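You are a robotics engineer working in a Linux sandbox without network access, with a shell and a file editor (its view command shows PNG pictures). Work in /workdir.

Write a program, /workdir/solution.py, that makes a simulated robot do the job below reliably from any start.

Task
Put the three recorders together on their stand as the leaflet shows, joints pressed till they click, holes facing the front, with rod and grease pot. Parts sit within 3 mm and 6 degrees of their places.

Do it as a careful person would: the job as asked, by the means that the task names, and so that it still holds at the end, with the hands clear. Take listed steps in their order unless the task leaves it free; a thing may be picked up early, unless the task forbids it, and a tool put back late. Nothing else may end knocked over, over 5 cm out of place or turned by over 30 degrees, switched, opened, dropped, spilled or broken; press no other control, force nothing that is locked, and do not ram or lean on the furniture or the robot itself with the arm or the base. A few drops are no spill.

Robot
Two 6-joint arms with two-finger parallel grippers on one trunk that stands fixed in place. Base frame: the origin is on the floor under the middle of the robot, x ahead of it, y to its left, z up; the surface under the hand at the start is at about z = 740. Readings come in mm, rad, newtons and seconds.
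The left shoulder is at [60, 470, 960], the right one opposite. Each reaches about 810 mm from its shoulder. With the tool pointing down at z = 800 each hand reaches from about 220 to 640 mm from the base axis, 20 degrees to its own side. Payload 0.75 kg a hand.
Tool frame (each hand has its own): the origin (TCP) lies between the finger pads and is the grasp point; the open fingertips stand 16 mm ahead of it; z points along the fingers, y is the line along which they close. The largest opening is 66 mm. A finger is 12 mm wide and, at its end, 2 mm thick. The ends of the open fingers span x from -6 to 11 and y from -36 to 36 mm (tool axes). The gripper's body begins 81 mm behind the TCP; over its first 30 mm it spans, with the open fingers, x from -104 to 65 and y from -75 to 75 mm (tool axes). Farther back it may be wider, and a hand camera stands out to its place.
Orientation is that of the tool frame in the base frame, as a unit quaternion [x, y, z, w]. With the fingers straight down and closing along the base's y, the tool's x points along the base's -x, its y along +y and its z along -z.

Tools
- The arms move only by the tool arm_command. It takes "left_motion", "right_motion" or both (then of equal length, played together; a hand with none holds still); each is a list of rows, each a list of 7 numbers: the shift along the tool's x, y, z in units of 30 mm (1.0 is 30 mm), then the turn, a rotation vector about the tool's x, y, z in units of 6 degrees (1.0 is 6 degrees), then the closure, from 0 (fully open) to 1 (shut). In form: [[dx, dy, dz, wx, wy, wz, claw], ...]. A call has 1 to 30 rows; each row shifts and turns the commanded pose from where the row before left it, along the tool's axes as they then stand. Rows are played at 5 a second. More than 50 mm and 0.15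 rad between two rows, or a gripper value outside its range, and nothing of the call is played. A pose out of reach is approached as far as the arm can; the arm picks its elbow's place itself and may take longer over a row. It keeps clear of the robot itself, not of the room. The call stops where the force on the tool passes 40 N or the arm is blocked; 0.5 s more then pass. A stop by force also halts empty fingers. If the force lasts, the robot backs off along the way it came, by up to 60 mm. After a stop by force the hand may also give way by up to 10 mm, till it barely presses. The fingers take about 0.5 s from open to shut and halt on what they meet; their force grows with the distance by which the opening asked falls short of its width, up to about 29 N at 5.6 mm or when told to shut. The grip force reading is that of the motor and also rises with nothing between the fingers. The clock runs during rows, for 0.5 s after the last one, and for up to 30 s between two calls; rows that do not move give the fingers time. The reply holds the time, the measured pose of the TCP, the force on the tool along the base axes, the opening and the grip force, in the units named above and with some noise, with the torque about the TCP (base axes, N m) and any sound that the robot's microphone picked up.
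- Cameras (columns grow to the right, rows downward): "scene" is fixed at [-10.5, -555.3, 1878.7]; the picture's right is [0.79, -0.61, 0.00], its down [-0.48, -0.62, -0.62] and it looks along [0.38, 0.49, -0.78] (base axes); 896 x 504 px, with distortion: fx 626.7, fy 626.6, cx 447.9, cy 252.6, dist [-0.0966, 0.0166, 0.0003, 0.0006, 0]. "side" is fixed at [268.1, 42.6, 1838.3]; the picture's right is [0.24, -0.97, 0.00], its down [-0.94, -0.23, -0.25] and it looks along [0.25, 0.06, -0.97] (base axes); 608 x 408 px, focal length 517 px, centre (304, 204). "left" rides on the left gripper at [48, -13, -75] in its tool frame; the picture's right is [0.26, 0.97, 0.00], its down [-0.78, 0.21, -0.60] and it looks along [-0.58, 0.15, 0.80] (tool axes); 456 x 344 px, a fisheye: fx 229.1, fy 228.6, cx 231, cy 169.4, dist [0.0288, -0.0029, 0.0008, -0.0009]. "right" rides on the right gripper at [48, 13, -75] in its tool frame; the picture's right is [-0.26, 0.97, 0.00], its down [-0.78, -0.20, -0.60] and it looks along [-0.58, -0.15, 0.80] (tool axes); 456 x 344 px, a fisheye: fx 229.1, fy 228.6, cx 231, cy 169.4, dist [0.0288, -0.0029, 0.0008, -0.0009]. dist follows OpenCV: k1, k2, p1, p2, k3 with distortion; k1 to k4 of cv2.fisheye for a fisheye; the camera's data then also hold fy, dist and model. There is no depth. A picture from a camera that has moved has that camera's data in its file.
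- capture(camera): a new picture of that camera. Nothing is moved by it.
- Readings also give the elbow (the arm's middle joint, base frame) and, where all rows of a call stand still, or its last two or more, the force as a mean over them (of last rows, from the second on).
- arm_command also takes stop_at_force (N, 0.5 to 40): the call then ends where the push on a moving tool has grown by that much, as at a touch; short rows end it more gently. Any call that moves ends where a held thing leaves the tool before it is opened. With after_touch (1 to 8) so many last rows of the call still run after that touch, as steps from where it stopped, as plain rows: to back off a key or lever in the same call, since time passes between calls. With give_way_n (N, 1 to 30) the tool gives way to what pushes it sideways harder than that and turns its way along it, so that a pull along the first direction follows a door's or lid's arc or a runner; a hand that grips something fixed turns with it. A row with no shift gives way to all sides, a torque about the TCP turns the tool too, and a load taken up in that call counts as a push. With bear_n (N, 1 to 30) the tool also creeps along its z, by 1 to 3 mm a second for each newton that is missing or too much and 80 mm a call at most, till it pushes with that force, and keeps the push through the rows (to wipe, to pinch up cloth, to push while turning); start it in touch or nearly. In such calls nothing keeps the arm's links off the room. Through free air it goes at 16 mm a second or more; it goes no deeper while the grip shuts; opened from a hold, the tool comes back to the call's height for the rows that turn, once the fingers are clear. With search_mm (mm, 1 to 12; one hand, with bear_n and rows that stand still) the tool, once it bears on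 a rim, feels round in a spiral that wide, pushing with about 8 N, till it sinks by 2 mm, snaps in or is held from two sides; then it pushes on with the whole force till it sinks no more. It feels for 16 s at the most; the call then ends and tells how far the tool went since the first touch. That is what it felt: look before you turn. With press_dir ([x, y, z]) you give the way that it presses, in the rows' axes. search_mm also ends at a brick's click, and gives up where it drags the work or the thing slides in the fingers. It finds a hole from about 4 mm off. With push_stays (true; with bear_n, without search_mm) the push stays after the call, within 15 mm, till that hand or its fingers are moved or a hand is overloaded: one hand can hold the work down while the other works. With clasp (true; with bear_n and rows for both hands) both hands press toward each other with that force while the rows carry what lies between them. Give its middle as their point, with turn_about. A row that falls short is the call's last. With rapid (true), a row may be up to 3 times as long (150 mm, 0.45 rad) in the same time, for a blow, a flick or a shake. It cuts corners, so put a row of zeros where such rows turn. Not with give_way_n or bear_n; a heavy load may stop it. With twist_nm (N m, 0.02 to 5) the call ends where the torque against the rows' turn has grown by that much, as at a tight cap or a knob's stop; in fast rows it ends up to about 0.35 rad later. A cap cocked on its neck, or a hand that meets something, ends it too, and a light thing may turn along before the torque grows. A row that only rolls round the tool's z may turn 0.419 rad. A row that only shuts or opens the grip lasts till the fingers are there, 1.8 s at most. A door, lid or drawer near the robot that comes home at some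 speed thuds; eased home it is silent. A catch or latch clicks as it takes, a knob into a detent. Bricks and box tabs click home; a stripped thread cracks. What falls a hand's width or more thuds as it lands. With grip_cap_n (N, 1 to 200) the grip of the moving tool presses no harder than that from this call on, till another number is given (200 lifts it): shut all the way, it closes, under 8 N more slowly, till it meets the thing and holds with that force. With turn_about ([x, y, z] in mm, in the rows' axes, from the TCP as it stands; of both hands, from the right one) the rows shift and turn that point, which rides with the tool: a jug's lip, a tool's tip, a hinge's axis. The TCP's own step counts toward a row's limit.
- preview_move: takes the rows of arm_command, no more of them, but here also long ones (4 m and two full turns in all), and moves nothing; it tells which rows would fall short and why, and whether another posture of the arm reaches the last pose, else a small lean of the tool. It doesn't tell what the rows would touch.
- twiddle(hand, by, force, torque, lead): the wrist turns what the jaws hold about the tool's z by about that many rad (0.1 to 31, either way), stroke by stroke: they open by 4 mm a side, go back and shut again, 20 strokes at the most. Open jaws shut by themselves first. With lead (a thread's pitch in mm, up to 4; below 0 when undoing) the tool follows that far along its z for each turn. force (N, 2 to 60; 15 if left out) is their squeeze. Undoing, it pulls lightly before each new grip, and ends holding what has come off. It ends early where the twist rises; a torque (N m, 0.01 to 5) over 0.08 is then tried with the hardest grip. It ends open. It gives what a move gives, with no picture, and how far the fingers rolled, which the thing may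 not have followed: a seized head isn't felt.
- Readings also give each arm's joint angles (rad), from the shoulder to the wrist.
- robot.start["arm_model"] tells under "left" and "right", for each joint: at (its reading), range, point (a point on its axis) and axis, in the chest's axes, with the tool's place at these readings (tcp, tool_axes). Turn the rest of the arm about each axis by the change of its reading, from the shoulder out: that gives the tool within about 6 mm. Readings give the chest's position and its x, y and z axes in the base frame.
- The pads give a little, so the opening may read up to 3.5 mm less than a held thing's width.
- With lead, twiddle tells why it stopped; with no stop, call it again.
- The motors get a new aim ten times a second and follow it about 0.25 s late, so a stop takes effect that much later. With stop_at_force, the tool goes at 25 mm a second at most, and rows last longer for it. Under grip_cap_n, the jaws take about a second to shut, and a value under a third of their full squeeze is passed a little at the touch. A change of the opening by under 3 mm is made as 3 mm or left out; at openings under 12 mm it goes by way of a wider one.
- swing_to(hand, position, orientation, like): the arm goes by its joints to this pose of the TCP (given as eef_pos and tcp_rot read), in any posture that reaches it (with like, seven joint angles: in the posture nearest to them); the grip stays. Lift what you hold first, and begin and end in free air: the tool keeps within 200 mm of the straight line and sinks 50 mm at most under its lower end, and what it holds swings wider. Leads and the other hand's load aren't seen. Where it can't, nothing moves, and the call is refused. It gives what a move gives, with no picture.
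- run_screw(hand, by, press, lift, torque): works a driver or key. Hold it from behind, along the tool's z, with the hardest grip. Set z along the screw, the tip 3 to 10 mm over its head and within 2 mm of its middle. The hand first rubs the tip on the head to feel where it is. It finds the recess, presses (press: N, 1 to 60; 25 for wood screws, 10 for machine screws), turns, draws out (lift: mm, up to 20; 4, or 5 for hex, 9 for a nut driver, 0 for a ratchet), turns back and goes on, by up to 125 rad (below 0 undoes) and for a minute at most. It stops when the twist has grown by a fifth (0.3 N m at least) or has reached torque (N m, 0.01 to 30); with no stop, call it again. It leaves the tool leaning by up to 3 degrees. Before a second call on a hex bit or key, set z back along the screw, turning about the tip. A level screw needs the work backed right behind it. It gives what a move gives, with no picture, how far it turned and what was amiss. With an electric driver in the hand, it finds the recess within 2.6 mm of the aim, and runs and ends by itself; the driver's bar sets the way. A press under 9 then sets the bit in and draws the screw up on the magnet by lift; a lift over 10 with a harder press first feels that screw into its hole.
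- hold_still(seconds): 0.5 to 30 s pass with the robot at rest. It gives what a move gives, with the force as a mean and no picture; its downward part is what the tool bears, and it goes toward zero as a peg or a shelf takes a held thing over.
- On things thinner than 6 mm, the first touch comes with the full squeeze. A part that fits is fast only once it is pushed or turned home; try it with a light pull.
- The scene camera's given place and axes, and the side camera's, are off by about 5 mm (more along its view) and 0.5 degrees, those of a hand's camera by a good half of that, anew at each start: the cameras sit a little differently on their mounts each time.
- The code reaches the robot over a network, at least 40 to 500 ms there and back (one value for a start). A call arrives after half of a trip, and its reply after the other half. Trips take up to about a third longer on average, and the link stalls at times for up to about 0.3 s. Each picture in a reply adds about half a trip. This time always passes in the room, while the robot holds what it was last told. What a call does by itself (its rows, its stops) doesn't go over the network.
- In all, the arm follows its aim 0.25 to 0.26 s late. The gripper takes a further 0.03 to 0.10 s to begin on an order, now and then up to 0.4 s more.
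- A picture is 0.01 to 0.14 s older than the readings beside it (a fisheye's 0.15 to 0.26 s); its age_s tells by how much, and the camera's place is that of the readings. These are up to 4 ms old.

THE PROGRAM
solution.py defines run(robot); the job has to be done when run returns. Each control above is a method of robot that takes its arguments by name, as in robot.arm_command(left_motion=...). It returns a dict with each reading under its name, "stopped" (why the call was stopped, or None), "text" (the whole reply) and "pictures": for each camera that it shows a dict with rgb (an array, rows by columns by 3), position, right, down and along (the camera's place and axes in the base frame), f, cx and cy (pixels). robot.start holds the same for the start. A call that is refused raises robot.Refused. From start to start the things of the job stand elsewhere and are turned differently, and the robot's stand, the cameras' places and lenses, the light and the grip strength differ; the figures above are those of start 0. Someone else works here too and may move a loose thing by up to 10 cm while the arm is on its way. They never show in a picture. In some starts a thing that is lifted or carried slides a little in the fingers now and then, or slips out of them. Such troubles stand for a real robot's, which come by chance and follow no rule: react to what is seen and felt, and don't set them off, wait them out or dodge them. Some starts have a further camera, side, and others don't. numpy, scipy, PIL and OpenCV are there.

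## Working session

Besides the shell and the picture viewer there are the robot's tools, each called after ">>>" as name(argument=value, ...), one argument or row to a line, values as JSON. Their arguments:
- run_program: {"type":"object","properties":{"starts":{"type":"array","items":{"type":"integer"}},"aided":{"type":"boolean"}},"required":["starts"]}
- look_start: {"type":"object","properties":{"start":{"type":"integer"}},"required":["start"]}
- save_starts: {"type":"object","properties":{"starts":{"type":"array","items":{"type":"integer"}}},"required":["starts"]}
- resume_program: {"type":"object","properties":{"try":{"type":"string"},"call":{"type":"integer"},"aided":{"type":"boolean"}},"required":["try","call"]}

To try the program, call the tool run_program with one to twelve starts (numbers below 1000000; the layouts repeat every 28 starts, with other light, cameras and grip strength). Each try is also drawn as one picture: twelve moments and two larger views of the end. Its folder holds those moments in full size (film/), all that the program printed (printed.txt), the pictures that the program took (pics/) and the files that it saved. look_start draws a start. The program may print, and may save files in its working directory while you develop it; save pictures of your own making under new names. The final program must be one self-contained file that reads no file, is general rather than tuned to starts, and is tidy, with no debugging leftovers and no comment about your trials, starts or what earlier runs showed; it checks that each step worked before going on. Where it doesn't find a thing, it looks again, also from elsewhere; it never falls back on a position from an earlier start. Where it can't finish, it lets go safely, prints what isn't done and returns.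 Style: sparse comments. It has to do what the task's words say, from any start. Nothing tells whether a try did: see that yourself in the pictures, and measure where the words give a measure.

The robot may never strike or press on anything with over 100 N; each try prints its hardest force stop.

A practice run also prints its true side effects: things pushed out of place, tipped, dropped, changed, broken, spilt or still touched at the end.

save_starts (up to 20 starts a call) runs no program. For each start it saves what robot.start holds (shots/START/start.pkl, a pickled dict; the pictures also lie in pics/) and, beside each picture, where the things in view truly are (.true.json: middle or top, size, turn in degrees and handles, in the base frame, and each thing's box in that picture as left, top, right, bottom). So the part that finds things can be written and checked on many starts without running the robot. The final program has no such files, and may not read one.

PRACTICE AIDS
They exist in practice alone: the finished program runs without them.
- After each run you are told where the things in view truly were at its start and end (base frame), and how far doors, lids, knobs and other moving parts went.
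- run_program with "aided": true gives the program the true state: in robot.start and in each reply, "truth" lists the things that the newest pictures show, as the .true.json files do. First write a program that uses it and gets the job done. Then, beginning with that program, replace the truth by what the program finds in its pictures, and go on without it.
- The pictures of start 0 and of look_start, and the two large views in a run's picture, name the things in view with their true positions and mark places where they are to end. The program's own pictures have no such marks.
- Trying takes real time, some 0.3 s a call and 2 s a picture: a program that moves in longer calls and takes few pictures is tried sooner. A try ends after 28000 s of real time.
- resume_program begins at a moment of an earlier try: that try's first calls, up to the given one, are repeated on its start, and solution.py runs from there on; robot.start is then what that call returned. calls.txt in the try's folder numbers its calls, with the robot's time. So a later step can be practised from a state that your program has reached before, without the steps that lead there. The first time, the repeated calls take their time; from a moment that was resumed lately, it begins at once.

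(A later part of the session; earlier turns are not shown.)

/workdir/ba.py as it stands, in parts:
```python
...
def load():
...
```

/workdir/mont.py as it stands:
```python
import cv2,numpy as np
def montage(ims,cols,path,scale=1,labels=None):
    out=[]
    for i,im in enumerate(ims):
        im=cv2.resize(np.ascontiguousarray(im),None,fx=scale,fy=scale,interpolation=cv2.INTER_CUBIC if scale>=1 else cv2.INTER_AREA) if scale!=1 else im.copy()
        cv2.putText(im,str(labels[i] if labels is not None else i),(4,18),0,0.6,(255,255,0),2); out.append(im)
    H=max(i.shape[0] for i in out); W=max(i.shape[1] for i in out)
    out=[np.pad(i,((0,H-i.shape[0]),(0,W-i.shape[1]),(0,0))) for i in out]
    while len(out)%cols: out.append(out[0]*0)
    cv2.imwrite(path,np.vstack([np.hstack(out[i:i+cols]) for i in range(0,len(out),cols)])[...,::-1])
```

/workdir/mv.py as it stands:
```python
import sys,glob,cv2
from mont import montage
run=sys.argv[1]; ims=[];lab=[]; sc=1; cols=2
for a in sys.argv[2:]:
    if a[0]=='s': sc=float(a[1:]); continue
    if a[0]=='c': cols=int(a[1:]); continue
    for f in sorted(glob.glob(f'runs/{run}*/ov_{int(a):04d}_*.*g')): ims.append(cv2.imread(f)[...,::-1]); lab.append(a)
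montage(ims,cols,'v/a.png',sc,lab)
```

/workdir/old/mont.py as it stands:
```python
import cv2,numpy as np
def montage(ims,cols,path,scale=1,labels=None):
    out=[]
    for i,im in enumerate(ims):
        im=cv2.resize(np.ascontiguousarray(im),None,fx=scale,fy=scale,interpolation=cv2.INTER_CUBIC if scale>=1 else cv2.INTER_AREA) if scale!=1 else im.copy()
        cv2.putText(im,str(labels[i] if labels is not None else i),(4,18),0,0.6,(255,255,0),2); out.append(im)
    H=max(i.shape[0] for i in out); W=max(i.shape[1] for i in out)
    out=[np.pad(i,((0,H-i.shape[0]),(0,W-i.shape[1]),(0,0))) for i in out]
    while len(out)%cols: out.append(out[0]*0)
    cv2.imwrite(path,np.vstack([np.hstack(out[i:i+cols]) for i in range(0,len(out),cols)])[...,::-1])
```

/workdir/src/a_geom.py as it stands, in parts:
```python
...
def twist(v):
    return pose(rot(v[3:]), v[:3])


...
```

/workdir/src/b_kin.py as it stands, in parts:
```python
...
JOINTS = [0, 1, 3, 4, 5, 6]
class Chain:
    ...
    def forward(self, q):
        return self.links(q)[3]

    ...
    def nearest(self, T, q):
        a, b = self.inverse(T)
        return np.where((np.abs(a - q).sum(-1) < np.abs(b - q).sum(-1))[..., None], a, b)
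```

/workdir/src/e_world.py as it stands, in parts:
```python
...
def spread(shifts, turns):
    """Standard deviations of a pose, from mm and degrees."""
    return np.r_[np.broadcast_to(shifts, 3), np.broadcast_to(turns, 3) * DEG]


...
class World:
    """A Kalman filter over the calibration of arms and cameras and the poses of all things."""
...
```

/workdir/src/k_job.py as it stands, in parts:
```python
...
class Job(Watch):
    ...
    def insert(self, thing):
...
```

View /workdir/runs/016_start0/film.png

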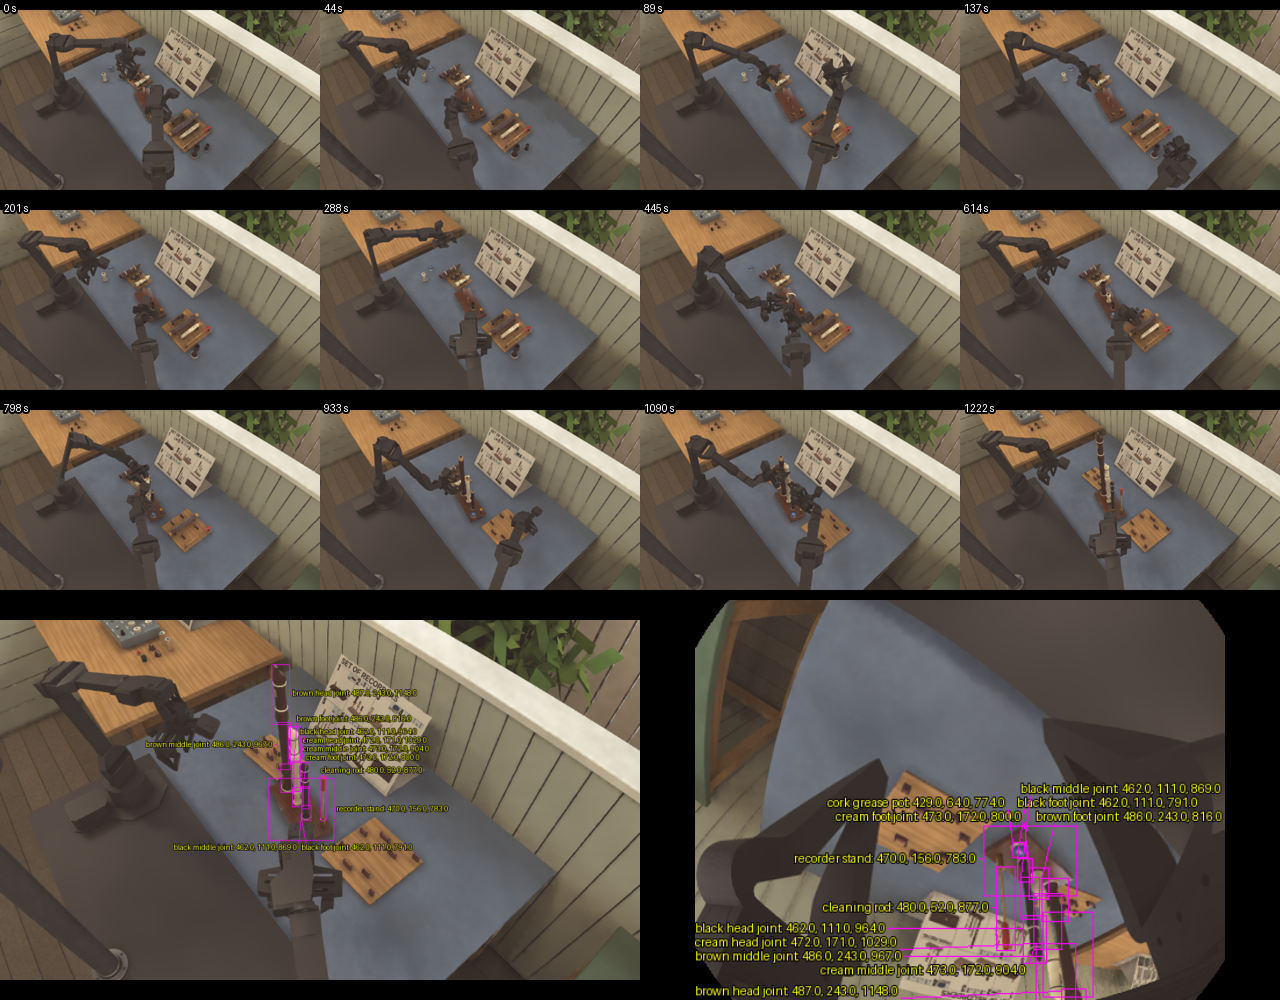

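```bash
cd /workdir; grep -v '^ *#[0-9]* [a-z]* *$' runs/016_start0/dev.txt | cut -c1-190 | head -150
```

```text
    locate scene leaflet 0.51 [811.8  248.69] -90 157 0.89 was -1.00 0
    locate scene leaflet 0.43 [808.63 231.07] -90 157 0.88 was -1.00 139
    locate scene long rest 0.61 [ 526.34 -111.25] -91 125 0.63 was -1.00 0
    locate scene long rest 0.47 [ 536.21 -112.65] 1 116 0.26 was -1.00 79
    locate scene long rest 0.46 [ 534.2  -111.35] -179 122 0.34 was -1.00 79
    locate scene stand 0.51 [483.88 270.35] 79 147 0.22 was -1.00 0
    locate scene stand 0.51 [483.88 270.35] -101 145 0.17 was -1.00 0
    locate scene stand 0.46 [493.25 299.66] -103 157 0.15 was -1.00 0
    locate scene stand 0.46 [493.25 299.66] 77 154 0.14 was -1.00 0
    locate scene short rest 0.60 [532.19 415.31] -83 69 0.68 was -1.00 0
    hint scene brown foot [(np.float32(0.66), array([ 456.2 , -260.26]))]
    hint scene cream foot [(np.float32(0.71), array([341.8 , 536.86]))]
    hint scene black foot [(np.float32(0.63), array([ 529.45, -276.69])), (np.float32(0.56), array([ 640.54, -504.81])), (np.float32(0.55), array([ 616.42, -504.87]))]
    hint scene pot [(np.float32(0.34), array([343.08, 537.47])), (np.float32(0.32), array([357.11, 580.99]))]
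    locate side stand 0.89 [463.36 163.8 ] -100 177 0.61 was -1.00 0
    locate side stand 0.89 [463.36 163.8 ] 80 176 0.48 was -1.00 108
    locate side stand 0.82 [466.35 162.77] 80 176 0.48 was -1.00 108
    locate side stand 0.82 [466.35 162.77] -100 177 0.62 was -1.00 108
    hint side brown foot [(np.float32(0.7), array([ 456.2 , -263.15]))]
    hint side cream foot [(np.float32(0.83), array([343.47, 534.96]))]
    hint side black foot [(np.float32(0.72), array([ 530.05, -276.83]))]
    hint side pot [(np.float32(0.47), array([432.79, 609.98])), (np.float32(0.33), array([346.12, 560.16]))]
    #9 left brown middle:22/0.1
    face [(235, np.float64(0.3659574468085106)), (239, np.float64(0.6610878661087866))]
    face [(250, np.float64(0.34)), (224, np.float64(0.71875))]
    recheck brown middle 0.27
    #16 right brown middle:77/0.3
    locate right brown foot 0.73 [ 456.62 -265.42] 0 74 0.95 was -1.00 0
    locate right black foot 0.60 [ 528.91 -279.41] 0 49 0.98 was -1.00 0
    locate left cream foot 0.62 [341.59 537.09] 0 71 1.00 was -1.00 0
    locate left pot 0.34 [432.7  610.67] 0 27 0.70 was -1.00 0
    marks cream foot px 0/62 at 174 like 0.00 odds 0.04
    face [(305, np.float64(0.26229508196721313)), (289, np.float64(0.4844290657439446))]
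    travel left off the planned way
    travel left off the planned way
    face [(286, np.float64(0.23776223776223776)), (263, np.float64(0.4790874524714829))]
    marks brown foot px 0/113 at 174 like 0.00 odds 0.05
    travel right off the planned way
    face [(282, np.float64(0.3723404255319149)), (270, np.float64(0.674074074074074))]
    face [(320, np.float64(0.384375)), (305, np.float64(0.7672131147540984))]
    == checkpoint survey call 35 clock 99.4 cpu 17 [stand [-6.2  5.2  0. ] tilt 0.0/0 yaw -100.6/-101.0]
    face black foot 0.24 right [90.  9.  3.]
    marks black foot px 198/225 at 36 like 0.80 odds 0.95
    face black foot 0.91 right [100.  21.   4.]
    marks brown foot px 0/151 at 174 like 0.00 odds 0.05
    marks black foot px 192/196 at 34 like 0.85 odds 1.00
    ways l inf l inf l inf r 8.4 r 30.4 r inf
    marks black foot px 76/129 at 4 like 0.71 odds 1.00
    marks black foot px 83/141 at 4 like 0.71 odds 1.00
    took black foot right h 47 tilt 30 off 0.8 gap 19.7 of 22.4
    recheck stand -0.07
    marks brown foot px 0/240 at 174 like 0.00 odds 0.06
    marks black foot px 149/242 at -2 like 0.56 odds 0.92
    #56 right stand:65/0.3 black foot:131/0.8 [black foot [ 1.9 -0.8  0.4] tilt 0.5/0 yaw 34.1/34.0]
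    marks black foot px 149/241 at -2 like 0.53 odds 0.81
    #58 right black foot:128/0.8 [black foot [-1.3 -1.3  0.3] tilt 0.6/1 yaw -10.8/-11.0]
    doubt [0.27 0.44] roll 3.9
    recheck stand -0.07
    locate left stand 0.33 [424.55  39.09] 69 257 0.05 was -0.07 41
    locate left stand 0.33 [424.55  39.09] -111 192 0.06 was -0.07 41
    locate left stand 0.33 [441.28  34.7 ] -100 193 0.06 was -0.07 41
    locate left stand 0.33 [441.28  34.7 ] 80 253 0.06 was -0.07 41
    #61 left stand:225/0.2 black foot:53/0.9 [black foot [-0.5 -1.   0. ] tilt 0.1/0 yaw -10.0/-10.0]
    !! the stand is not where it was
    #63 left black foot:37/1.0 [black foot [-0.9 -1.  -0.5] tilt 0.3/0 yaw -10.0/-10.0]
    marks black foot px 135/242 at 2 like 0.49 odds 0.88
    #65 right black foot:128/0.8 [black foot [-1.  -1.1  0.4] tilt 0.2/1 yaw -10.6/-10.0]
    doubt [0.26 0.43] roll 5.0
    recheck stand -0.02
    locate left stand 0.41 [497.56  47.14] 110 310 0.06 was -0.02 61
    locate left stand 0.41 [497.56  47.14] -70 205 0.08 was -0.02 61
    locate left stand 0.41 [441.6   42.13] 79 288 0.15 was -0.02 61
    locate left stand 0.41 [441.6   42.13] -101 217 0.20 was -0.02 61
    recheck black middle -0.14
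    #70 left stand:244/0.3 black foot:57/0.8 black middle:38/0.3 [black foot [-0.2 -1.  -0.5] tilt 0.2/0 yaw -10.5/-10.0]
    !! the stand is not where it was
    #72 left black foot:30/0.9 [black foot [-0.8 -0.6 -0.5] tilt 0.1/0 yaw -10.5/-10.0]
    marks black foot px 135/241 at 2 like 0.52 odds 0.79
    #74 right black foot:129/0.8 [black foot [-1.6 -0.8  0.2] tilt 0.8/0 yaw -10.5/-10.0]
    doubt [0.25 0.44] roll 5.8
    marks black foot px 0/101 at -6 like 0.00 odds 0.66
    #77 left black foot:72/0.9 [black foot [-0.5 -1.  -0.5] tilt 0.3/1 yaw -10.6/-10.0]
    doubt [0.23 0.32] roll 5.8
    entered 34.1 of 31.0 [0.97 4.46] [-1.9, -3.1, 1.2]
    lowered -0.3 [-5.1, -7.7, 4.9]
    marks black foot px 81/131 at 2 like 0.72 odds 0.99
    face black foot 1.11 right [ 90. -19.   4.]
    !! arm_command was refused: row 14 steps farther than a row can; nothing moved
    face black foot 1.02 right [93. -5.  2.]
    marks black foot px 229/229 at -2 like 0.85 odds 1.00
    #92 right leaflet:62/0.3
    askew black [90.95] True [np.float64(1.0)]
    swivel black foot by -90.9 cost 0.4
    travel right off the planned way
    took black foot left h 47 tilt 90 off 1.3 gap 21.2 of 22.4
    turned -90.9
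    face black foot 1.19 left [83. -9. 11.]
    recheck stand -0.18
    marks black foot px 262/265 at 0 like 0.83 odds 1.00
    #116 left stand:146/0.3
    askew black [0.11] True [np.float64(1.1)]
    == checkpoint black foot call 116 clock 248.1 cpu 37 [stand [-6.4  5.3  0. ] tilt 0.0/0 yaw -100.6/-101.0] [black foot [-0.  -0.2  0.3] tilt 0.2/0 yaw -100.5/-101.0]
    face cream foot 0.27 left [  94. -164.   15.]
    marks cream foot px 167/298 at -106 like 0.30 odds 0.04
    face cream foot 0.38 left [97.  3. 12.]
    marks cream foot px 0/270 at -110 like 0.00 odds 0.07
    face cream foot 0.50 left [102. 107.  19.]
    marks cream foot px 238/250 at 124 like 0.83 odds 1.00
    ways l 0.3 l 30.1 r inf r inf r inf
    took cream foot left h 31 tilt 60 off 0.7 gap 19.7 of 19.1
    #140 left cream foot:75/0.7 [cream foot [-2.7 -0.8 -1.1] tilt 1.0/0 yaw 124.6/123.0]
    #142 left cream foot:74/0.7 [cream foot [-0.3 -1.1 -0.7] tilt 0.6/2 yaw -100.4/-102.0]
    face cream foot 0.00 right [119.  26.  40.]
    doubt [0.51 0.61] roll 3.9
    marks cream foot px 0/88 at -6 like 0.00 odds 0.82
    #146 right cream foot:45/0.9 [cream foot [-0.9 -0.6 -0.9] tilt 1.0/3 yaw -100.5/-102.0]
    doubt [0.3  0.52] roll 3.9
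    #149 right cream foot:45/0.7 [cream foot [-0.5 -0.5 -0.6] tilt 1.7/3 yaw -100.5/-102.0]
    doubt [0.29 0.34] roll 3.9
    entered 37.4 of 42.0 [1.23 0.12] [0.5, 0.2, 0.5]
    lowered -1.0 [-0.5, 0.0, 2.7]
    marks black foot px 0/71 at -6 like 0.00 odds 0.98
    face cream foot 1.14 left [98. 14. 10.]
    marks cream foot px 263/283 at -8 like 0.79 odds 1.00
    marks black foot px 153/165 at -2 like 0.77 odds 1.00
    askew cream [-6.88] True [np.float64(1.1)]
    swivel cream foot by 6.9 cost 0.0
    marks cream foot px 165/167 at 0 like 0.89 odds 1.00
    marks cream foot px 185/189 at 2 like 0.88 odds 1.00
    took cream foot left h 31 tilt 30 off 1.3 gap 17.9 of 19.1
    turned 7.1
    marks cream foot px 172/177 at 4 like 0.90 odds 1.00
    askew cream [3.11] True [np.float64(1.2)]
    swivel cream foot by -3.1 cost 0.1
    marks cream foot px 151/168 at 2 like 0.92 odds 1.00
    #187 left leaflet:69/0.3
    marks cream foot px 174/190 at 0 like 0.90 odds 1.00
    #190 left leaflet:69/0.3
    took cream foot left h 31 tilt 30 off 2.0 gap 18.2 of 19.1
    turned -3.1
    marks cream foot px 160/173 at -2 like 0.91 odds 1.00
    askew cream [-1.48] True [np.float64(1.2)]
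    == checkpoint cream foot call 202 clock 402.1 cpu 48 [stand [-7.2  6.2 -0. ] tilt 0.1/0 yaw -100.3/-101.0] [cream foot [-0.5  0.6 -0. ] tilt 0.1/0 yaw -101.8/-102.0]
    face brown foot 0.44 right [133. -69.  13.]
    marks brown foot px 229/265 at -98 like 0.84 odds 0.99
    ways l inf l inf l inf r inf r 30.1 r 5.3
    took brown foot right h 90 tilt 75 off 1.4 gap 32.1 of 35.5
    #219 right brown foot:105/0.7 [brown foot [ 2.5 -2.   0.8] tilt 0.9/1 yaw -98.2/-84.0]
    regrasp brown foot direct inf over 0.7
    recheck stand 0.19
```

```bash
cd /workdir; grep -v '^ *#[0-9]* [a-z]* *$' runs/016_start0/dev.txt | sed 's/np.float64//g' | cut -c1-170 | tail -n +151 | grep -v "locate\|recheck" | awk '!/marks/ || /odds 1.00/' | grep -v "marks.* \(foot\|middle\) " | head -230
```

```text
    #221 right stand:150/0.2 brown foot:95/0.7 [brown foot [ 0.4  0.2 -0. ] tilt 87.3/88 yaw -125.4/-47.0]
    #224 left brown foot:128/0.7 [brown foot [ 0.6 -0.9 -0.3] tilt 87.6/88 yaw -111.1/-48.0]
    #227 left brown foot:138/0.7 [brown foot [ 0.6 -0.9 -0. ] tilt 87.5/88 yaw -111.1/-48.0]
    took brown foot left h 45 tilt 15 off 1.5 gap 23.3 of 24.9
    #237 right brown foot:73/0.7 [brown foot [ 0.4 -0.6  0.5] tilt 87.3/88 yaw -110.2/-47.0]
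    #238 left brown foot:136/0.5 [brown foot [ 1.3 -0.5  0.5] tilt 87.4/88 yaw -110.2/-47.0]
    #242 left brown foot:140/0.6 [brown foot [ 1.3 -0.4  0.3] tilt 2.1/1 yaw -100.9/-96.0]
    face brown foot 0.38 right [161.  34.  17.]
    travel right off the planned way
    travel right off the planned way
    travel right off the planned way
    !! no clear way for the right arm
    #247 left leaflet:85/0.2 brown foot:145/0.6 [brown foot [ 1.2 -0.1 -0.6] tilt 0.3/1 yaw -100.5/-96.0]
    face brown foot 0.41 right [184.  28.  16.]
    #249 right brown foot:112/0.8 cream foot:30/0.3 [brown foot [ 1.2  0.3 -0.5] tilt 0.6/1 yaw -95.7/-96.0]
    face brown foot 0.39 right [200.  28.  12.]
    #251 right brown foot:112/0.9 [brown foot [ 0.8  0.7 -0.4] tilt 0.7/1 yaw -95.7/-96.0]
    face brown foot 0.46 right [147.  35.   6.]
    #253 right brown foot:143/1.0 [brown foot [ 0.4  0.7 -0.2] tilt 0.9/1 yaw -96.3/-96.0]
    doubt [0.21 0.28] roll 1.0
    #256 right brown foot:73/0.9 [brown foot [ 0.3  0.9 -0.1] tilt 0.4/1 yaw -100.2/-100.0]
    doubt [0.2  0.25] roll 1.0
    entered 55.2 of 62.0 [-0.06  0.26] [-1.2, 0.5, 1.4]
    lowered 0.4 [-2.7, 1.4, 2.1]
    #265 left stand:86/0.3
    askew brown [2.29] True [(1.0)]
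    swivel brown foot by -2.3 cost 0.0
    took brown foot left h 45 tilt 30 off 1.5 gap 23.1 of 24.9
    turned -2.4
    askew brown [-1.21] True [(1.0)]
    == checkpoint brown foot call 285 clock 539.3 cpu 63 [stand [-7.3  5.2 -0. ] tilt 0.0/0 yaw -100.5/-101.0] [brown foot [ 0.7 -0.4  0.4] tilt 0.3/0 yaw -101.7/-103.0]
    ways l 4.4 l 30.5 r inf r inf r inf
    took pot left h 14 tilt 90 off 1.1 gap 28.7 of 29.8
    #301 left pot:57/0.7 [pot [-2.  -0.7 -0.3] tilt 0.5/0 yaw 0.2/-79.0]
    #303 left pot:57/1.0 [pot [0.4 0.5 0.9] tilt 0.8/1 yaw -20.4/-99.0]
    doubt [0.3  0.57] roll 4.8
    #306 right pot:25/0.4 [pot [ 0.8 -0.5 -0.8] tilt 0.2/0 yaw -20.5/-99.0]
    doubt [0.31 0.44] roll 4.8
    entered 3.0 of 6.0 [ 1.13 -0.23] [-2.1, 0.6, 10.8]
    lowered -0.8 [-3.9, 3.9, 11.5]
    == checkpoint pot call 320 clock 592.4 cpu 65 [stand [-6.   5.2  0. ] tilt 0.0/0 yaw -100.3/-101.0] [pot [-0.2 -0.7  0.3] tilt 0.1/0 yaw -20.4/-99.0]
    ways l inf l 38.7 l 14.7 r inf r 33.1 r 8.8
    #324 right leaflet:23/0.0 brown middle:68/0.1
    #326 right brown middle:67/0.0
    took black middle right h 61 tilt -45 off 1.9 gap 16.2 of 17.3
    #334 right leaflet:40/0.2 black middle:119/0.8 [black middle [ 0.3 -0.  -0.9] tilt 91.1/90 yaw -89.3/-89.0]
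    regrasp black middle direct inf over 1.8
    #336 right black middle:92/0.9 [black middle [ 1.5 -0.9  0.9] tilt 84.2/83 yaw -2.8/-24.0]
    #339 left black middle:55/0.9 [black middle [ 1.6 -1.6  0.9] tilt 83.8/83 yaw -2.9/-24.0]
    #342 left black middle:64/0.9 [black middle [ 1.4 -0.7  1.2] tilt 83.9/83 yaw -3.1/-24.0]
    took black middle left h 98 tilt 15 off 0.2 gap 14.8 of 18.4
    #350 right stand:118/0.3 black middle:68/1.0 [black middle [ 1.2 -0.6  0.1] tilt 83.5/83 yaw -2.6/-24.0]
    #351 left black middle:89/0.7 [black middle [ 1.6 -0.4  0.1] tilt 83.2/83 yaw -2.9/-24.0]
    #355 left black middle:90/0.9 [black middle [ 0.5 -0.3 -0.2] tilt 0.7/0 yaw -100.2/-100.0]
    face black middle 0.58 right [101.  21.  27.]
    #358 right black middle:91/0.9 [black middle [ 0.6 -0.2 -0.4] tilt 0.7/0 yaw -101.5/-100.0]
    doubt [0.3  0.38] roll 1.1
    #363 right stand:209/0.3 black middle:113/0.8 [black middle [-0.1 -0.1 -0.1] tilt 0.3/0 yaw -100.0/-99.0]
    doubt [0.23 0.29] roll 1.1
    entered 8.8 of 10.7 [1.12 2.19] [-2.0, 2.0, 6.7]
    heard snap
    pressed 5 ['snap'] 15.77 -0.2
    face black foot 0.65 left [114.  19.  23.]
    askew black [-1.69  0.19] True [(1.1), (0.9)]
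    == checkpoint black middle call 381 clock 707.2 cpu 78 [stand [-6.3  5.4 -0. ] tilt 0.0/0 yaw -100.2/-101.0] [black foot [-0.4 -0.1 -0.1] tilt 0.2/0 yaw -101.9/-102.0
    ways l inf l inf l inf r inf r 31.1 r 6.5
    #384 right brown middle:48/0.1
    #387 right brown middle:48/0.2
    took cream middle right h 64 tilt -15 off 1.4 gap 17.5 of 20.3
    #395 right cream middle:122/1.0 [cream middle [ 1.1 -0.5 -0.7] tilt 90.7/90 yaw -89.7/-90.0]
    regrasp cream middle direct inf over 1.8
    #397 right cream middle:88/0.7 [cream middle [ 0.7 -0.9 -0.4] tilt 45.6/45 yaw -35.1/-45.0]
    #401 left cream middle:100/0.9 [cream middle [ 1.3 -0.2  0.4] tilt 45.6/45 yaw -35.1/-45.0]
    #404 left cream middle:105/0.9 [cream middle [ 1.1 -0.1  0.4] tilt 45.3/45 yaw -35.2/-45.0]
    took cream middle left h 112 tilt 15 off 0.9 gap 18.9 of 21.5
    #414 right cream middle:37/0.7 [cream middle [ 1.1 -0.6  0.3] tilt 45.3/46 yaw -34.2/-45.0]
    #415 left cream middle:144/0.7 [cream middle [ 0.7 -0.1  0.8] tilt 45.5/46 yaw -34.1/-45.0]
    #419 left cream middle:145/0.9 [cream middle [-0.1  1.3  0.9] tilt 1.2/1 yaw -100.3/-101.0]
    face cream middle 0.51 right [132.  22.   0.]
    #421 right cream middle:74/0.9 [cream middle [-0.6  0.7 -0.5] tilt 1.1/1 yaw -99.1/-101.0]
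    doubt [0.28 0.31] roll 1.0
    #423 right cream middle:64/0.7 [cream middle [ 0.   0.3 -0.5] tilt 1.1/1 yaw -99.1/-101.0]
    doubt [0.24 0.29] roll 0.8
    entered 11.0 of 12.8 [0.68 0.63] [0.6, 1.4, 5.3]
    heard snap
    pressed 7 ['snap'] 18.73 2.2
    face cream foot 0.89 left [121.  10.   6.]
    askew cream [-2.03 -1.74] True [(1.0), (1.0)]
    == checkpoint cream middle call 444 clock 822.7 cpu 86 [stand [-6.7  5.8 -0. ] tilt 0.0/0 yaw -100.3/-101.0] [cream foot [-0.3 -0.4 -0.3] tilt 0.3/0 yaw -102.3/-102.0
    ways l inf l inf l inf r inf r 31.2 r 7.0
    #449 right stand:65/0.2
    took brown middle right h 68 tilt -15 off 1.1 gap 23.1 of 26.1
    #457 right stand:55/0.2 brown middle:140/0.9 [brown middle [ 0.7  0.7 -0.4] tilt 90.2/90 yaw -89.4/-89.0]
    regrasp brown middle direct inf over 0.9
    #459 right brown middle:74/0.6 [brown middle [ 0.7 -0.  -1.1] tilt 63.0/63 yaw -19.8/-42.0]
    #462 left brown middle:156/0.7 [brown middle [ 0.9 -0.1 -0.5] tilt 63.1/63 yaw -19.6/-42.0]
    #465 left brown middle:173/0.6 [brown middle [ 0.8 -0.3 -0.1] tilt 63.2/63 yaw -19.6/-42.0]
    took brown middle left h 114 tilt 15 off 0.9 gap 24.1 of 27.2
    #475 right brown middle:88/0.8 [brown middle [ 0.4 -0.4 -0.8] tilt 63.1/63 yaw -19.2/-42.0]
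    #476 left brown middle:194/0.7 [brown middle [ 0.5 -0.7 -0.2] tilt 63.6/63 yaw -18.9/-42.0]
    #479 left brown middle:177/0.6 [brown middle [-0.6 -0.5  0.6] tilt 0.3/0 yaw -100.0/-100.0]
    face brown middle 0.33 right [206.  23.   2.]
    #482 right brown middle:145/0.9 [brown middle [-0.3 -0.3 -1.4] tilt 0.4/0 yaw -100.3/-100.0]
    doubt [0.34 0.44] roll 1.0
    #484 right brown middle:46/0.9 [brown middle [-0.6 -0.4 -0.9] tilt 0.5/0 yaw -100.2/-100.0]
    doubt [0.27 0.41] roll 1.0
    entered 12.8 of 16.8 [0.99 1.22] [-0.4, 0.4, 1.0]
    heard snap
    pressed 4 ['snap'] 11.11 -0.3
    face brown foot 1.15 left [129.  16.  11.]
    askew brown [-2.31 -0.53] True [(1.0), (0.9)]
    == checkpoint brown middle call 501 clock 916.6 cpu 94 [stand [-6.6  6.1 -0. ] tilt 0.0/0 yaw -100.2/-101.0] [brown foot [-0.7 -0.4  0.4] tilt 0.1/0 yaw -102.6/-103.0
    ways l inf l inf l inf r 2.6 r 31.9
    took rod right h 184 tilt -15 off 1.7 gap 10.5 of 13.2
    #515 right rod:34/0.7 [rod [-0.2 -0.8 -0.8] tilt 90.2/90 yaw -88.9/-89.0]
    #517 right rod:103/0.4 [rod [-8.1 -8.2 -3.9] tilt 7.4/1 yaw -40.5/-46.0]
    doubt [0.73 5.4 ] roll 10.9
    #521 left rod:43/0.9 [rod [-0.8  1.1 -0.3] tilt 8.1/8 yaw -39.9/-45.0]
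    doubt [0.86 7.08] roll 14.9
    #525 left rod:49/0.9 [rod [ 1.2 -0.9  0.9] tilt 1.1/1 yaw -40.2/-45.0]
    doubt [0.51 1.9 ] roll 14.9
    #530 left rod:17/0.8 cream middle:50/0.0 [rod [ 0.4 -0.8  0.9] tilt 0.2/0 yaw -40.2/-45.0]
    doubt [0.39 0.69] roll 14.9
    #532 left stand:141/0.3 rod:20/0.8 [rod [ 0.3 -0.8  0.7] tilt 0.2/0 yaw -40.1/-45.0]
    doubt [0.39 0.58] roll 14.9
    entered 40.3 of 38.0 [-0.69  2.1 ] [-0.8, -1.1, 1.7]
    lowered 0.6 [-1.9, -1.5, 4.3]
    == checkpoint rod call 544 clock 984.1 cpu 100 [stand [-6.5  5.8  0. ] tilt 0.0/0 yaw -100.3/-101.0] [rod [ 0.8 -1.2 -0.6] tilt 0.6/1 yaw -40.3/-45.0]
    ways l 1.7 l 31.6 r inf r inf r inf
    took black head left h 11 tilt 0 off 1.8 gap 20.4 of 24.0
    marks black head px 663/664 at 4 like 0.95 odds 1.00
    #557 left black head:161/0.7 [black head [-3.   0.3 -0.4] tilt 91.2/91 yaw -81.7/-85.0]
    marks black head px 664/665 at 2 like 0.58 odds 1.00
    #559 left cream middle:42/0.3 black head:161/0.8 [black head [ 0.5 -0.2 -0.4] tilt 0.7/0 yaw -100.1/-100.0]
    face black head 0.28 right [169.  28.  41.]
    marks black head px 336/381 at 0 like 0.92 odds 1.00
    #561 right black head:64/1.0 [black head [ 0.2 -0.7 -0.8] tilt 0.6/0 yaw -99.8/-100.0]
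    doubt [0.25 0.39] roll 1.0
    #564 right black head:24/0.8 [black head [ 0.2 -0.4 -0.8] tilt 0.4/0 yaw -100.3/-101.0]
    doubt [0.25 0.33] roll 1.0
    entered 9.4 of 13.2 [0.99 0.86] [0.2, 2.3, 3.6]
    heard snap
    pressed 4 ['snap'] 12.08 -0.5
    marks black head px 492/492 at 0 like 0.77 odds 1.00
    face black foot 0.77 left [114.  18.   6.]
    marks black head px 207/218 at -2 like 0.57 odds 1.00
    askew black [-0.96  0.91  0.65] True [(1.0), (0.6), (0.9)]
    == checkpoint black head call 581 clock 1046.1 cpu 105 [stand [-6.7  5.6  0. ] tilt 0.0/0 yaw -100.1/-101.0] [black foot [-0.5 -0.2 -0.1] tilt 0.3/0 yaw -101.1/-102.0
    ways l 1.5 l 31.3 r inf r inf r inf
    #585 left short rest:199/0.3
    took cream head left h 59 tilt 0 off 1.3 gap 20.1 of 23.5
    marks cream head px 1866/1885 at 2 like 0.94 odds 1.00
    #596 left short rest:150/0.3 cream head:176/0.8 [cream head [-1.3  0.3 -1.2] tilt 90.6/90 yaw -83.8/-85.0]
    marks cream head px 1874/1892 at 0 like 0.86 odds 1.00
    #598 left cream head:166/0.8 [cream head [ 0.2  0.6 -0.5] tilt 0.3/1 yaw -100.6/-102.0]
    doubt [0.39 0.74] roll 0.8
    #601 right cream head:62/0.8 [cream head [ 0.5  0.2 -0.9] tilt 0.7/1 yaw -100.3/-101.0]
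    doubt [0.31 0.47] roll 0.8
    entered 13.2 of 15.8 [1.12 1.38] [0.0, -0.4, 1.4]
    heard snap
    pressed 7 ['snap'] 17.62 0.0
    marks cream head px 1093/1099 at 0 like 0.95 odds 1.00
    face cream foot 0.80 left [130.  -5.   2.]
    #620 left brown middle:58/0.3
    askew cream [-2.42 -2.74 -0.45] True [(0.9), (0.8), (0.8)]
    == checkpoint cream head call 620 clock 1105.4 cpu 111 [stand [-6.8  5.9  0. ] tilt 0.1/0 yaw -100.1/-101.0] [cream foot [-0.4 -0.5 -0.3] tilt 0.3/0 yaw -102.6/-102.0
    ways l 1.4 l 31.2 r inf r inf r inf
    took brown head left h 85 tilt 0 off 1.7 gap 27.7 of 30.9
    marks brown head px 3294/3313 at 2 like 0.81 odds 1.00
    #634 left brown head:249/0.7 [brown head [-1.9  0.1  0.5] tilt 90.8/91 yaw -83.9/-85.0]
    #636 left brown head:250/0.5 [brown head [0.1 1.  0.9] tilt 1.3/1 yaw -100.2/-102.0]
    face brown head 0.00 right [180.  91.   2.]
    doubt [0.54 0.73] roll 3.1
    marks black head px 239/276 at 2 like 0.92 odds 1.00
    #641 right brown head:117/0.9 [brown head [0.5 1.  0.4] tilt 0.8/1 yaw -100.2/-102.0]
    doubt [0.34 0.58] roll 3.1
    marks black head px 227/262 at 0 like 0.92 odds 1.00
    #643 right brown head:80/0.9 [brown head [0.6 0.8 0. ] tilt 0.9/1 yaw -100.1/-102.0]
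    doubt [0.27 0.56] roll 3.1
    #646 right brown head:128/0.8 [brown head [ 0.9  0.4 -0.7] tilt 0.2/0 yaw -100.1/-102.0]
    doubt [0.23 0.51] roll 3.1
    marks black head px 212/228 at 0 like 0.94 odds 1.00
    #648 right brown head:106/0.8 [brown head [ 0.8  0.6 -0.9] tilt 0.1/0 yaw -99.9/-102.0]
    doubt [0.21 0.5 ] roll 3.1
    entered 18.1 of 20.8 [0.55 1.37] [0.5, -0.3, 1.6]
    heard snap
    pressed 7 ['snap'] 13.83 -0.7
    marks brown head px 1971/1976 at -2 like 0.85 odds 1.00
    face brown foot 1.17 left [124.  15.   5.]
    askew brown [-3.34 -2.62 -1.82] True [(0.9), (0.8), (0.8)]
    swivel brown middle by 2.6 cost 0.0
    #674 left cream middle:37/0.2
    took brown middle left h 114 tilt 0 off 0.7 gap 24.0 of 27.2
    turned 2.7
    face brown foot 1.23 left [134.   1.   2.]
    face brown head 1.04 left [98. 16. 16.]
    marks brown head px 3451/3672 at -2 like 0.87 odds 1.00
    askew brown [-0.25  3.01  2.32] True [(0.8), (0.5), (0.7)]
    == checkpoint brown head call 686 clock 1209.5 cpu 122 [stand [-6.2  6.2  0. ] tilt 0.1/0 yaw -100.2/-101.0] [brown foot [-0.7 -0.7  0.3] tilt 0.1/0 yaw -100.4/-100.0
    !! arm_command was refused: row 1 steps farther than a row can; nothing moved
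    !! All three recorders, the rod and the pot are in place.
```

```bash
cd /workdir; python3 mv.py 016_start0 61 70 77 116 s0.75 c2
```

```text
(no output)
```

View /workdir/v/a.png

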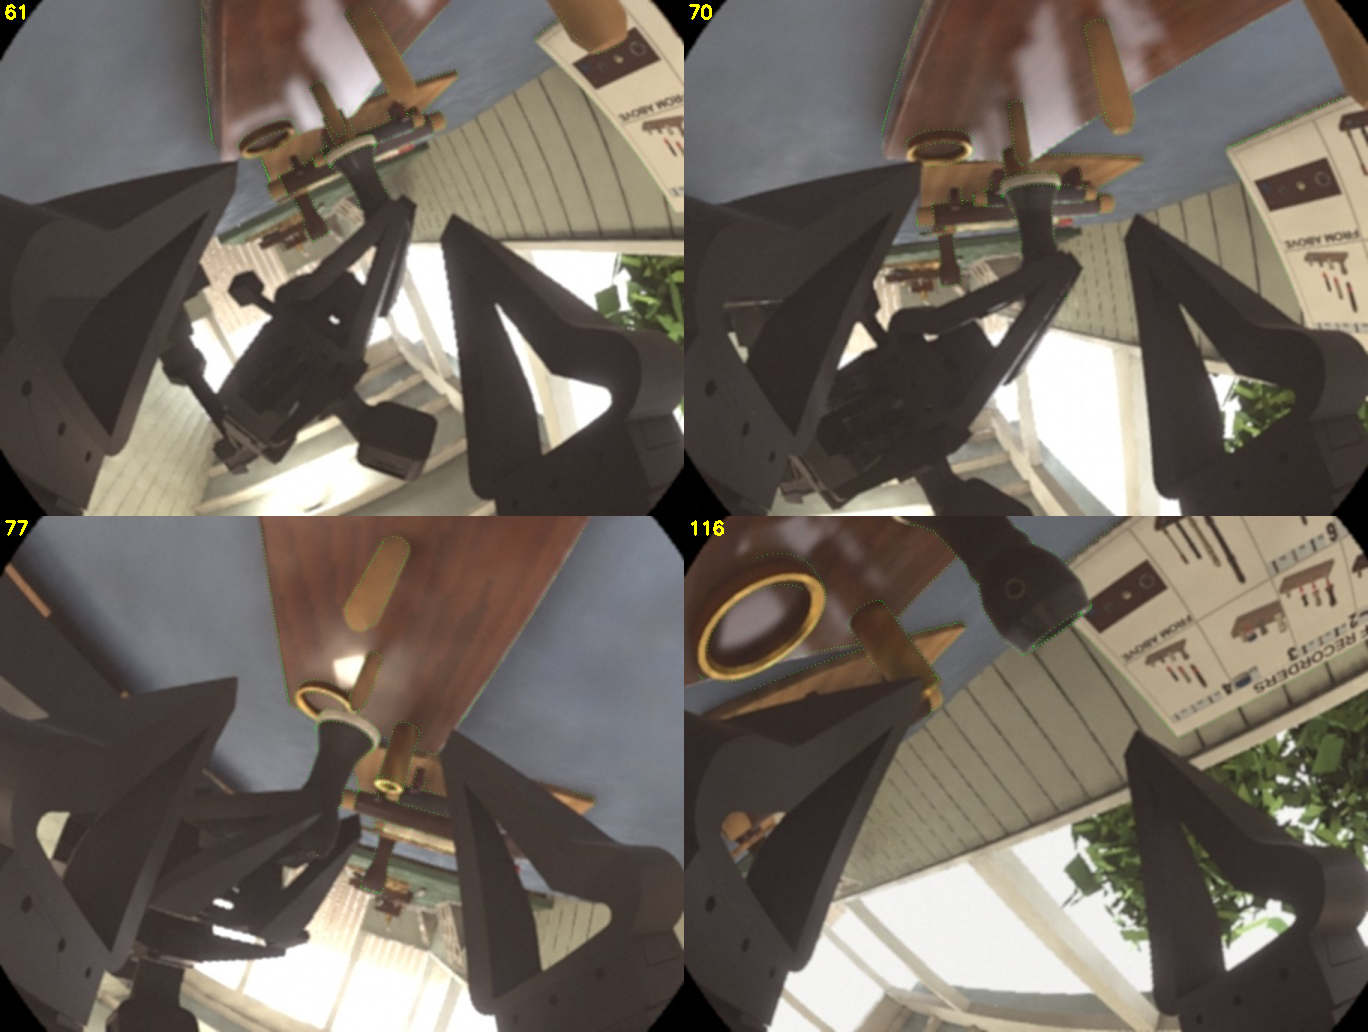

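```bash
cd /workdir; cat > t.py <<'E'
import sys; sys.path.insert(0,'src')
from dev import *
D=pickle.load(open('runs/016_start0/log.pkl','rb')); W=World(D['start']); prev=D['start']
for i,(name,kw,r) in enumerate(D['log']):
    if name=='arm_command':
        h=[k for k in kw if k.endswith('_motion')][0][:-7]; rows=np.array(kw[h+'_motion']); a=W.arms[h]
        q0=np.array(prev[h+'_joint angles'])[JOINTS]; q1=np.array(r[h+'_joint angles'])[JOINTS]
        T=a.nominal.forward(q0); 
        qs=[q0]
        for row in rows: T=T@twist(row[:6]*spread(30,6)); qs.append(a.nominal.nearest(T,qs[-1]))
        qs=np.array(qs)
        bad=np.abs(qs[-1]-q1).max()>0.15 or np.isnan(qs).any()
        if bad or 78<=i+1<=84:
            print(i+1,h,len(rows),'from',q0,'to',q1,'meant',qs[-1],'min|q5| %.2f'%np.abs(qs[:,4]).min(),'dt %.1f'%(r['clock']-prev['clock']))
            if bad: print('    ',[l for l in r['text'].split('\n') if 'eef' not in l and ':' not in l[:24]][:3], np.round(qs[:,4],2), np.round(qs[:,3],2))
        prev=r
E
python3 t.py
```

```text
24 left 26 from [ 1.09  0.37  1.9   2.05 -0.8   0.22] to [ 0.51  0.12  2.31  1.37 -0.02 -1.13] meant [ 0.54  0.15  2.03  0.23  0.56 -0.89] min|q5| 0.02 dt 4.8
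     ["left hand out of reach, approached as far as the arm can: row 16 (row 16: the arm can't take that pose from this posture; short by 7.0 mm and 0.087 rad)", "left joints allow a turn about the tool's z of: [2.967, -5.76]"] [-0.8  -0.77 -0.72 -0.66 -0.59 -0.53 -0.47 -0.41 -0.35 -0.3  -0.25 -0.21 -0.16 -0.12 -0.07 -0.02  0.02  0.07  0.12  0.16  0.21  0.26  0.31  0.38  0.46  0.53  0.56] [2.05 2.02 1.95 1.88 1.8  1.73 1.65 1.58 1.51 1.45 1.4  1.34 1.29 1.24 1.2  1.19 0.99 0.99 0.94 0.89 0.84 0.79 0.72 0.59 0.43 0.3  0.23]
25 left 12 from [ 0.51  0.12  2.31  1.37 -0.02 -1.13] to [ 0.49  0.1   2.31  1.36  0.   -1.14] meant [ 0.54  0.14  2.04  0.25  0.57 -0.9 ] min|q5| 0.01 dt 1.1
     ["left hand out of reach, approached as far as the arm can: row 1 (row 1: the arm can't take that pose from this posture; short by 10.0 mm and 0.017 rad)", "left joints allow a turn about the tool's z of: [6.283, -5.76]"] [-0.02  0.01  0.08  0.16  0.24  0.32  0.4   0.44  0.47  0.5   0.53  0.55  0.57] [1.37 1.3  1.26 1.17 1.09 1.   0.91 0.79 0.67 0.54 0.41 0.3  0.25]
31 right 21 from [ 0.59  0.96  0.55 -1.09 -0.27  0.46] to [ 0.64  0.99  0.52 -0.86 -0.03  0.61] meant [ 1.06  0.79  1.12 -0.13  0.5   1.33] min|q5| 0.02 dt 1.5
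     ['right hand out of reach, approached as far as the arm can: row 4 (row 4: the arm is stretched; short by 3.0 mm and 0.035 rad)', "right joints allow a turn about the tool's z of: [2.793, -4.712]"] [-0.27 -0.21 -0.15 -0.08 -0.02  0.05  0.11  0.17  0.24  0.3   0.37  0.43  0.49  0.53  0.52  0.52  0.51  0.51  0.51  0.5   0.5   0.5 ] [-1.09 -1.01 -0.93 -0.86 -0.73 -0.76 -0.68 -0.61 -0.54 -0.47 -0.4  -0.33 -0.26 -0.22 -0.21 -0.19 -0.18 -0.17 -0.16 -0.15 -0.14 -0.13]
78 right 1 from [ 1.08  0.95  1.07  1.82 -0.44 -1.56] to [ 1.08  0.95  1.07  1.8  -0.43 -1.55] meant [ 1.08  0.96  1.08  1.8  -0.43 -1.54] min|q5| 0.43 dt 1.3
79 right 1 from [ 1.08  0.95  1.07  1.8  -0.43 -1.55] to [ 1.08  0.97  1.07  1.8  -0.45 -1.55] meant [ 1.08  0.96  1.06  1.79 -0.44 -1.54] min|q5| 0.43 dt 1.0
80 right 1 from [ 1.08  0.97  1.07  1.8  -0.45 -1.55] to [ 1.08  0.97  1.08  1.79 -0.43 -1.53] meant [ 1.08  0.94  1.08  1.8  -0.43 -1.54] min|q5| 0.43 dt 0.9
81 right 1 from [ 1.08  0.97  1.08  1.79 -0.43 -1.53] to [ 1.07  0.96  1.08  1.79 -0.43 -1.54] meant [ 1.08  0.96  1.06  1.8  -0.44 -1.54] min|q5| 0.43 dt 0.9
82 right 3 from [ 1.07  0.96  1.08  1.79 -0.43 -1.54] to [ 1.08  0.98  1.05  1.78 -0.43 -1.52] meant [ 1.08  1.    1.07  1.75 -0.43 -1.49] min|q5| 0.43 dt 1.3
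83 right 4 from [ 1.08  0.98  1.05  1.78 -0.43 -1.52] to [ 1.08  0.98  1.06  1.8  -0.43 -1.54] meant [ 1.08  0.97  1.07  1.8  -0.44 -1.54] min|q5| 0.43 dt 1.5
84 right 5 from [ 1.08  0.98  1.06  1.8  -0.43 -1.54] to [ 1.08  1.04  1.05  1.68 -0.43 -1.41] meant [ 1.08  1.04  1.05  1.67 -0.43 -1.4 ] min|q5| 0.43 dt 1.7
93 right 21 from [ 0.8   1.04  1.13 -1.1  -0.65  0.89] to [ 0.86  0.66  1.33 -0.64 -0.02  0.53] meant [ 1.05 -0.34  1.8  -0.    1.67  0.14] min|q5| 0.06 dt 2.7
     ["right hand out of reach, approached as far as the arm can: row 6 (row 6: the arm can't take that pose from this posture; short by 13.0 mm and 0.052 rad)", "right joints allow a turn about the tool's z of: [3.491, -3.84]"] [-0.65 -0.6  -0.5  -0.37 -0.23 -0.09  0.06  0.21  0.36  0.5   0.63  0.75  0.87  0.98  1.08  1.18  1.28  1.38  1.47  1.56  1.64  1.67] [-1.1  -1.08 -1.04 -0.98 -0.91 -0.86 -0.75 -0.7  -0.63 -0.56 -0.5  -0.44 -0.39 -0.34 -0.29 -0.24 -0.19 -0.14 -0.1  -0.05 -0.02 -0.  ]
243 right 25 from [ 1.04 -0.33  1.79 -0.01  1.67  0.14] to [ 1.15  0.67  1.02  1.58  0.02 -0.47] meant [ 1.19  1.05  0.73  1.8  -0.6  -0.31] min|q5| 0.02 dt 5.3
     ["right hand out of reach, approached as far as the arm can: row 19 (row 19: the arm can't take that pose from this posture; short by 23.0 mm and 0.105 rad)", "right joints allow a turn about the tool's z of: [4.887, -2.793]"] [ 1.67  1.63  1.56  1.48  1.4   1.31  1.22  1.13  1.04  0.94  0.84  0.74  0.64  0.53  0.43  0.32  0.22  0.11  0.02 -0.09 -0.19 -0.29 -0.39 -0.48 -0.56 -0.6 ] [-0.01  0.02  0.08  0.14  0.21  0.28  0.35  0.43  0.5   0.58  0.66  0.75  0.84  0.92  1.02  1.11  1.21  1.35  2.19  1.26  1.42  1.52  1.61  1.7   1.77  1.8 ]
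244 right 8 from [ 1.15  0.67  1.02  1.58  0.02 -0.47] to [ 1.15  0.67  1.02  1.61  0.02 -0.49] meant [ 1.19  1.04  0.72  1.81 -0.6  -0.33] min|q5| 0.02 dt 0.9
     ["right hand out of reach, approached as far as the arm can: row 1 (row 1: the arm can't take that pose from this posture; short by 9.0 mm and 0.035 rad)", "right joints allow a turn about the tool's z of: [4.887, -3.665]"] [ 0.02 -0.02 -0.09 -0.19 -0.29 -0.38 -0.48 -0.56 -0.6 ] [1.58 1.58 1.62 1.66 1.69 1.73 1.77 1.8  1.81]
245 right 8 from [ 1.15  0.67  1.02  1.61  0.02 -0.49] to [ 1.15  0.68  1.02  1.62  0.01 -0.5 ] meant [ 1.19  1.04  0.72  1.81 -0.59 -0.33] min|q5| 0.02 dt 1.0
     ["right hand out of reach, approached as far as the arm can: row 1 (row 1: the arm can't take that pose from this posture; short by 9.0 mm and 0.035 rad)", "right joints allow a turn about the tool's z of: [4.887, -3.665]"] [ 0.02 -0.02 -0.1  -0.19 -0.29 -0.38 -0.48 -0.56 -0.59] [1.61 1.6  1.63 1.67 1.7  1.73 1.77 1.79 1.81]
687 left 19 from [ 0.9   0.16  1.9   1.05 -1.44  2.1 ] to [ 0.95 -0.07  1.63  0.53 -0.01  1.14] meant [ 0.96 -0.11  1.63  0.62  0.13  0.94] min|q5| 0.04 dt 7.3
     ["left hand out of reach, approached as far as the arm can: row 18 (row 18: the arm can't take that pose from this posture; short by 9.0 mm and 0.052 rad)", "left joints allow a turn about the tool's z of: [6.283, -3.316]"] [-1.44 -1.42 -1.38 -1.33 -1.23 -1.12 -1.02 -0.91 -0.81 -0.73 -0.64 -0.55 -0.47 -0.38 -0.3  -0.21 -0.13 -0.04  0.04  0.13] [1.05 1.06 1.08 1.11 1.08 1.06 1.03 1.01 0.99 0.95 0.92 0.88 0.85 0.82 0.78 0.75 0.72 0.69 0.65 0.62]
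```

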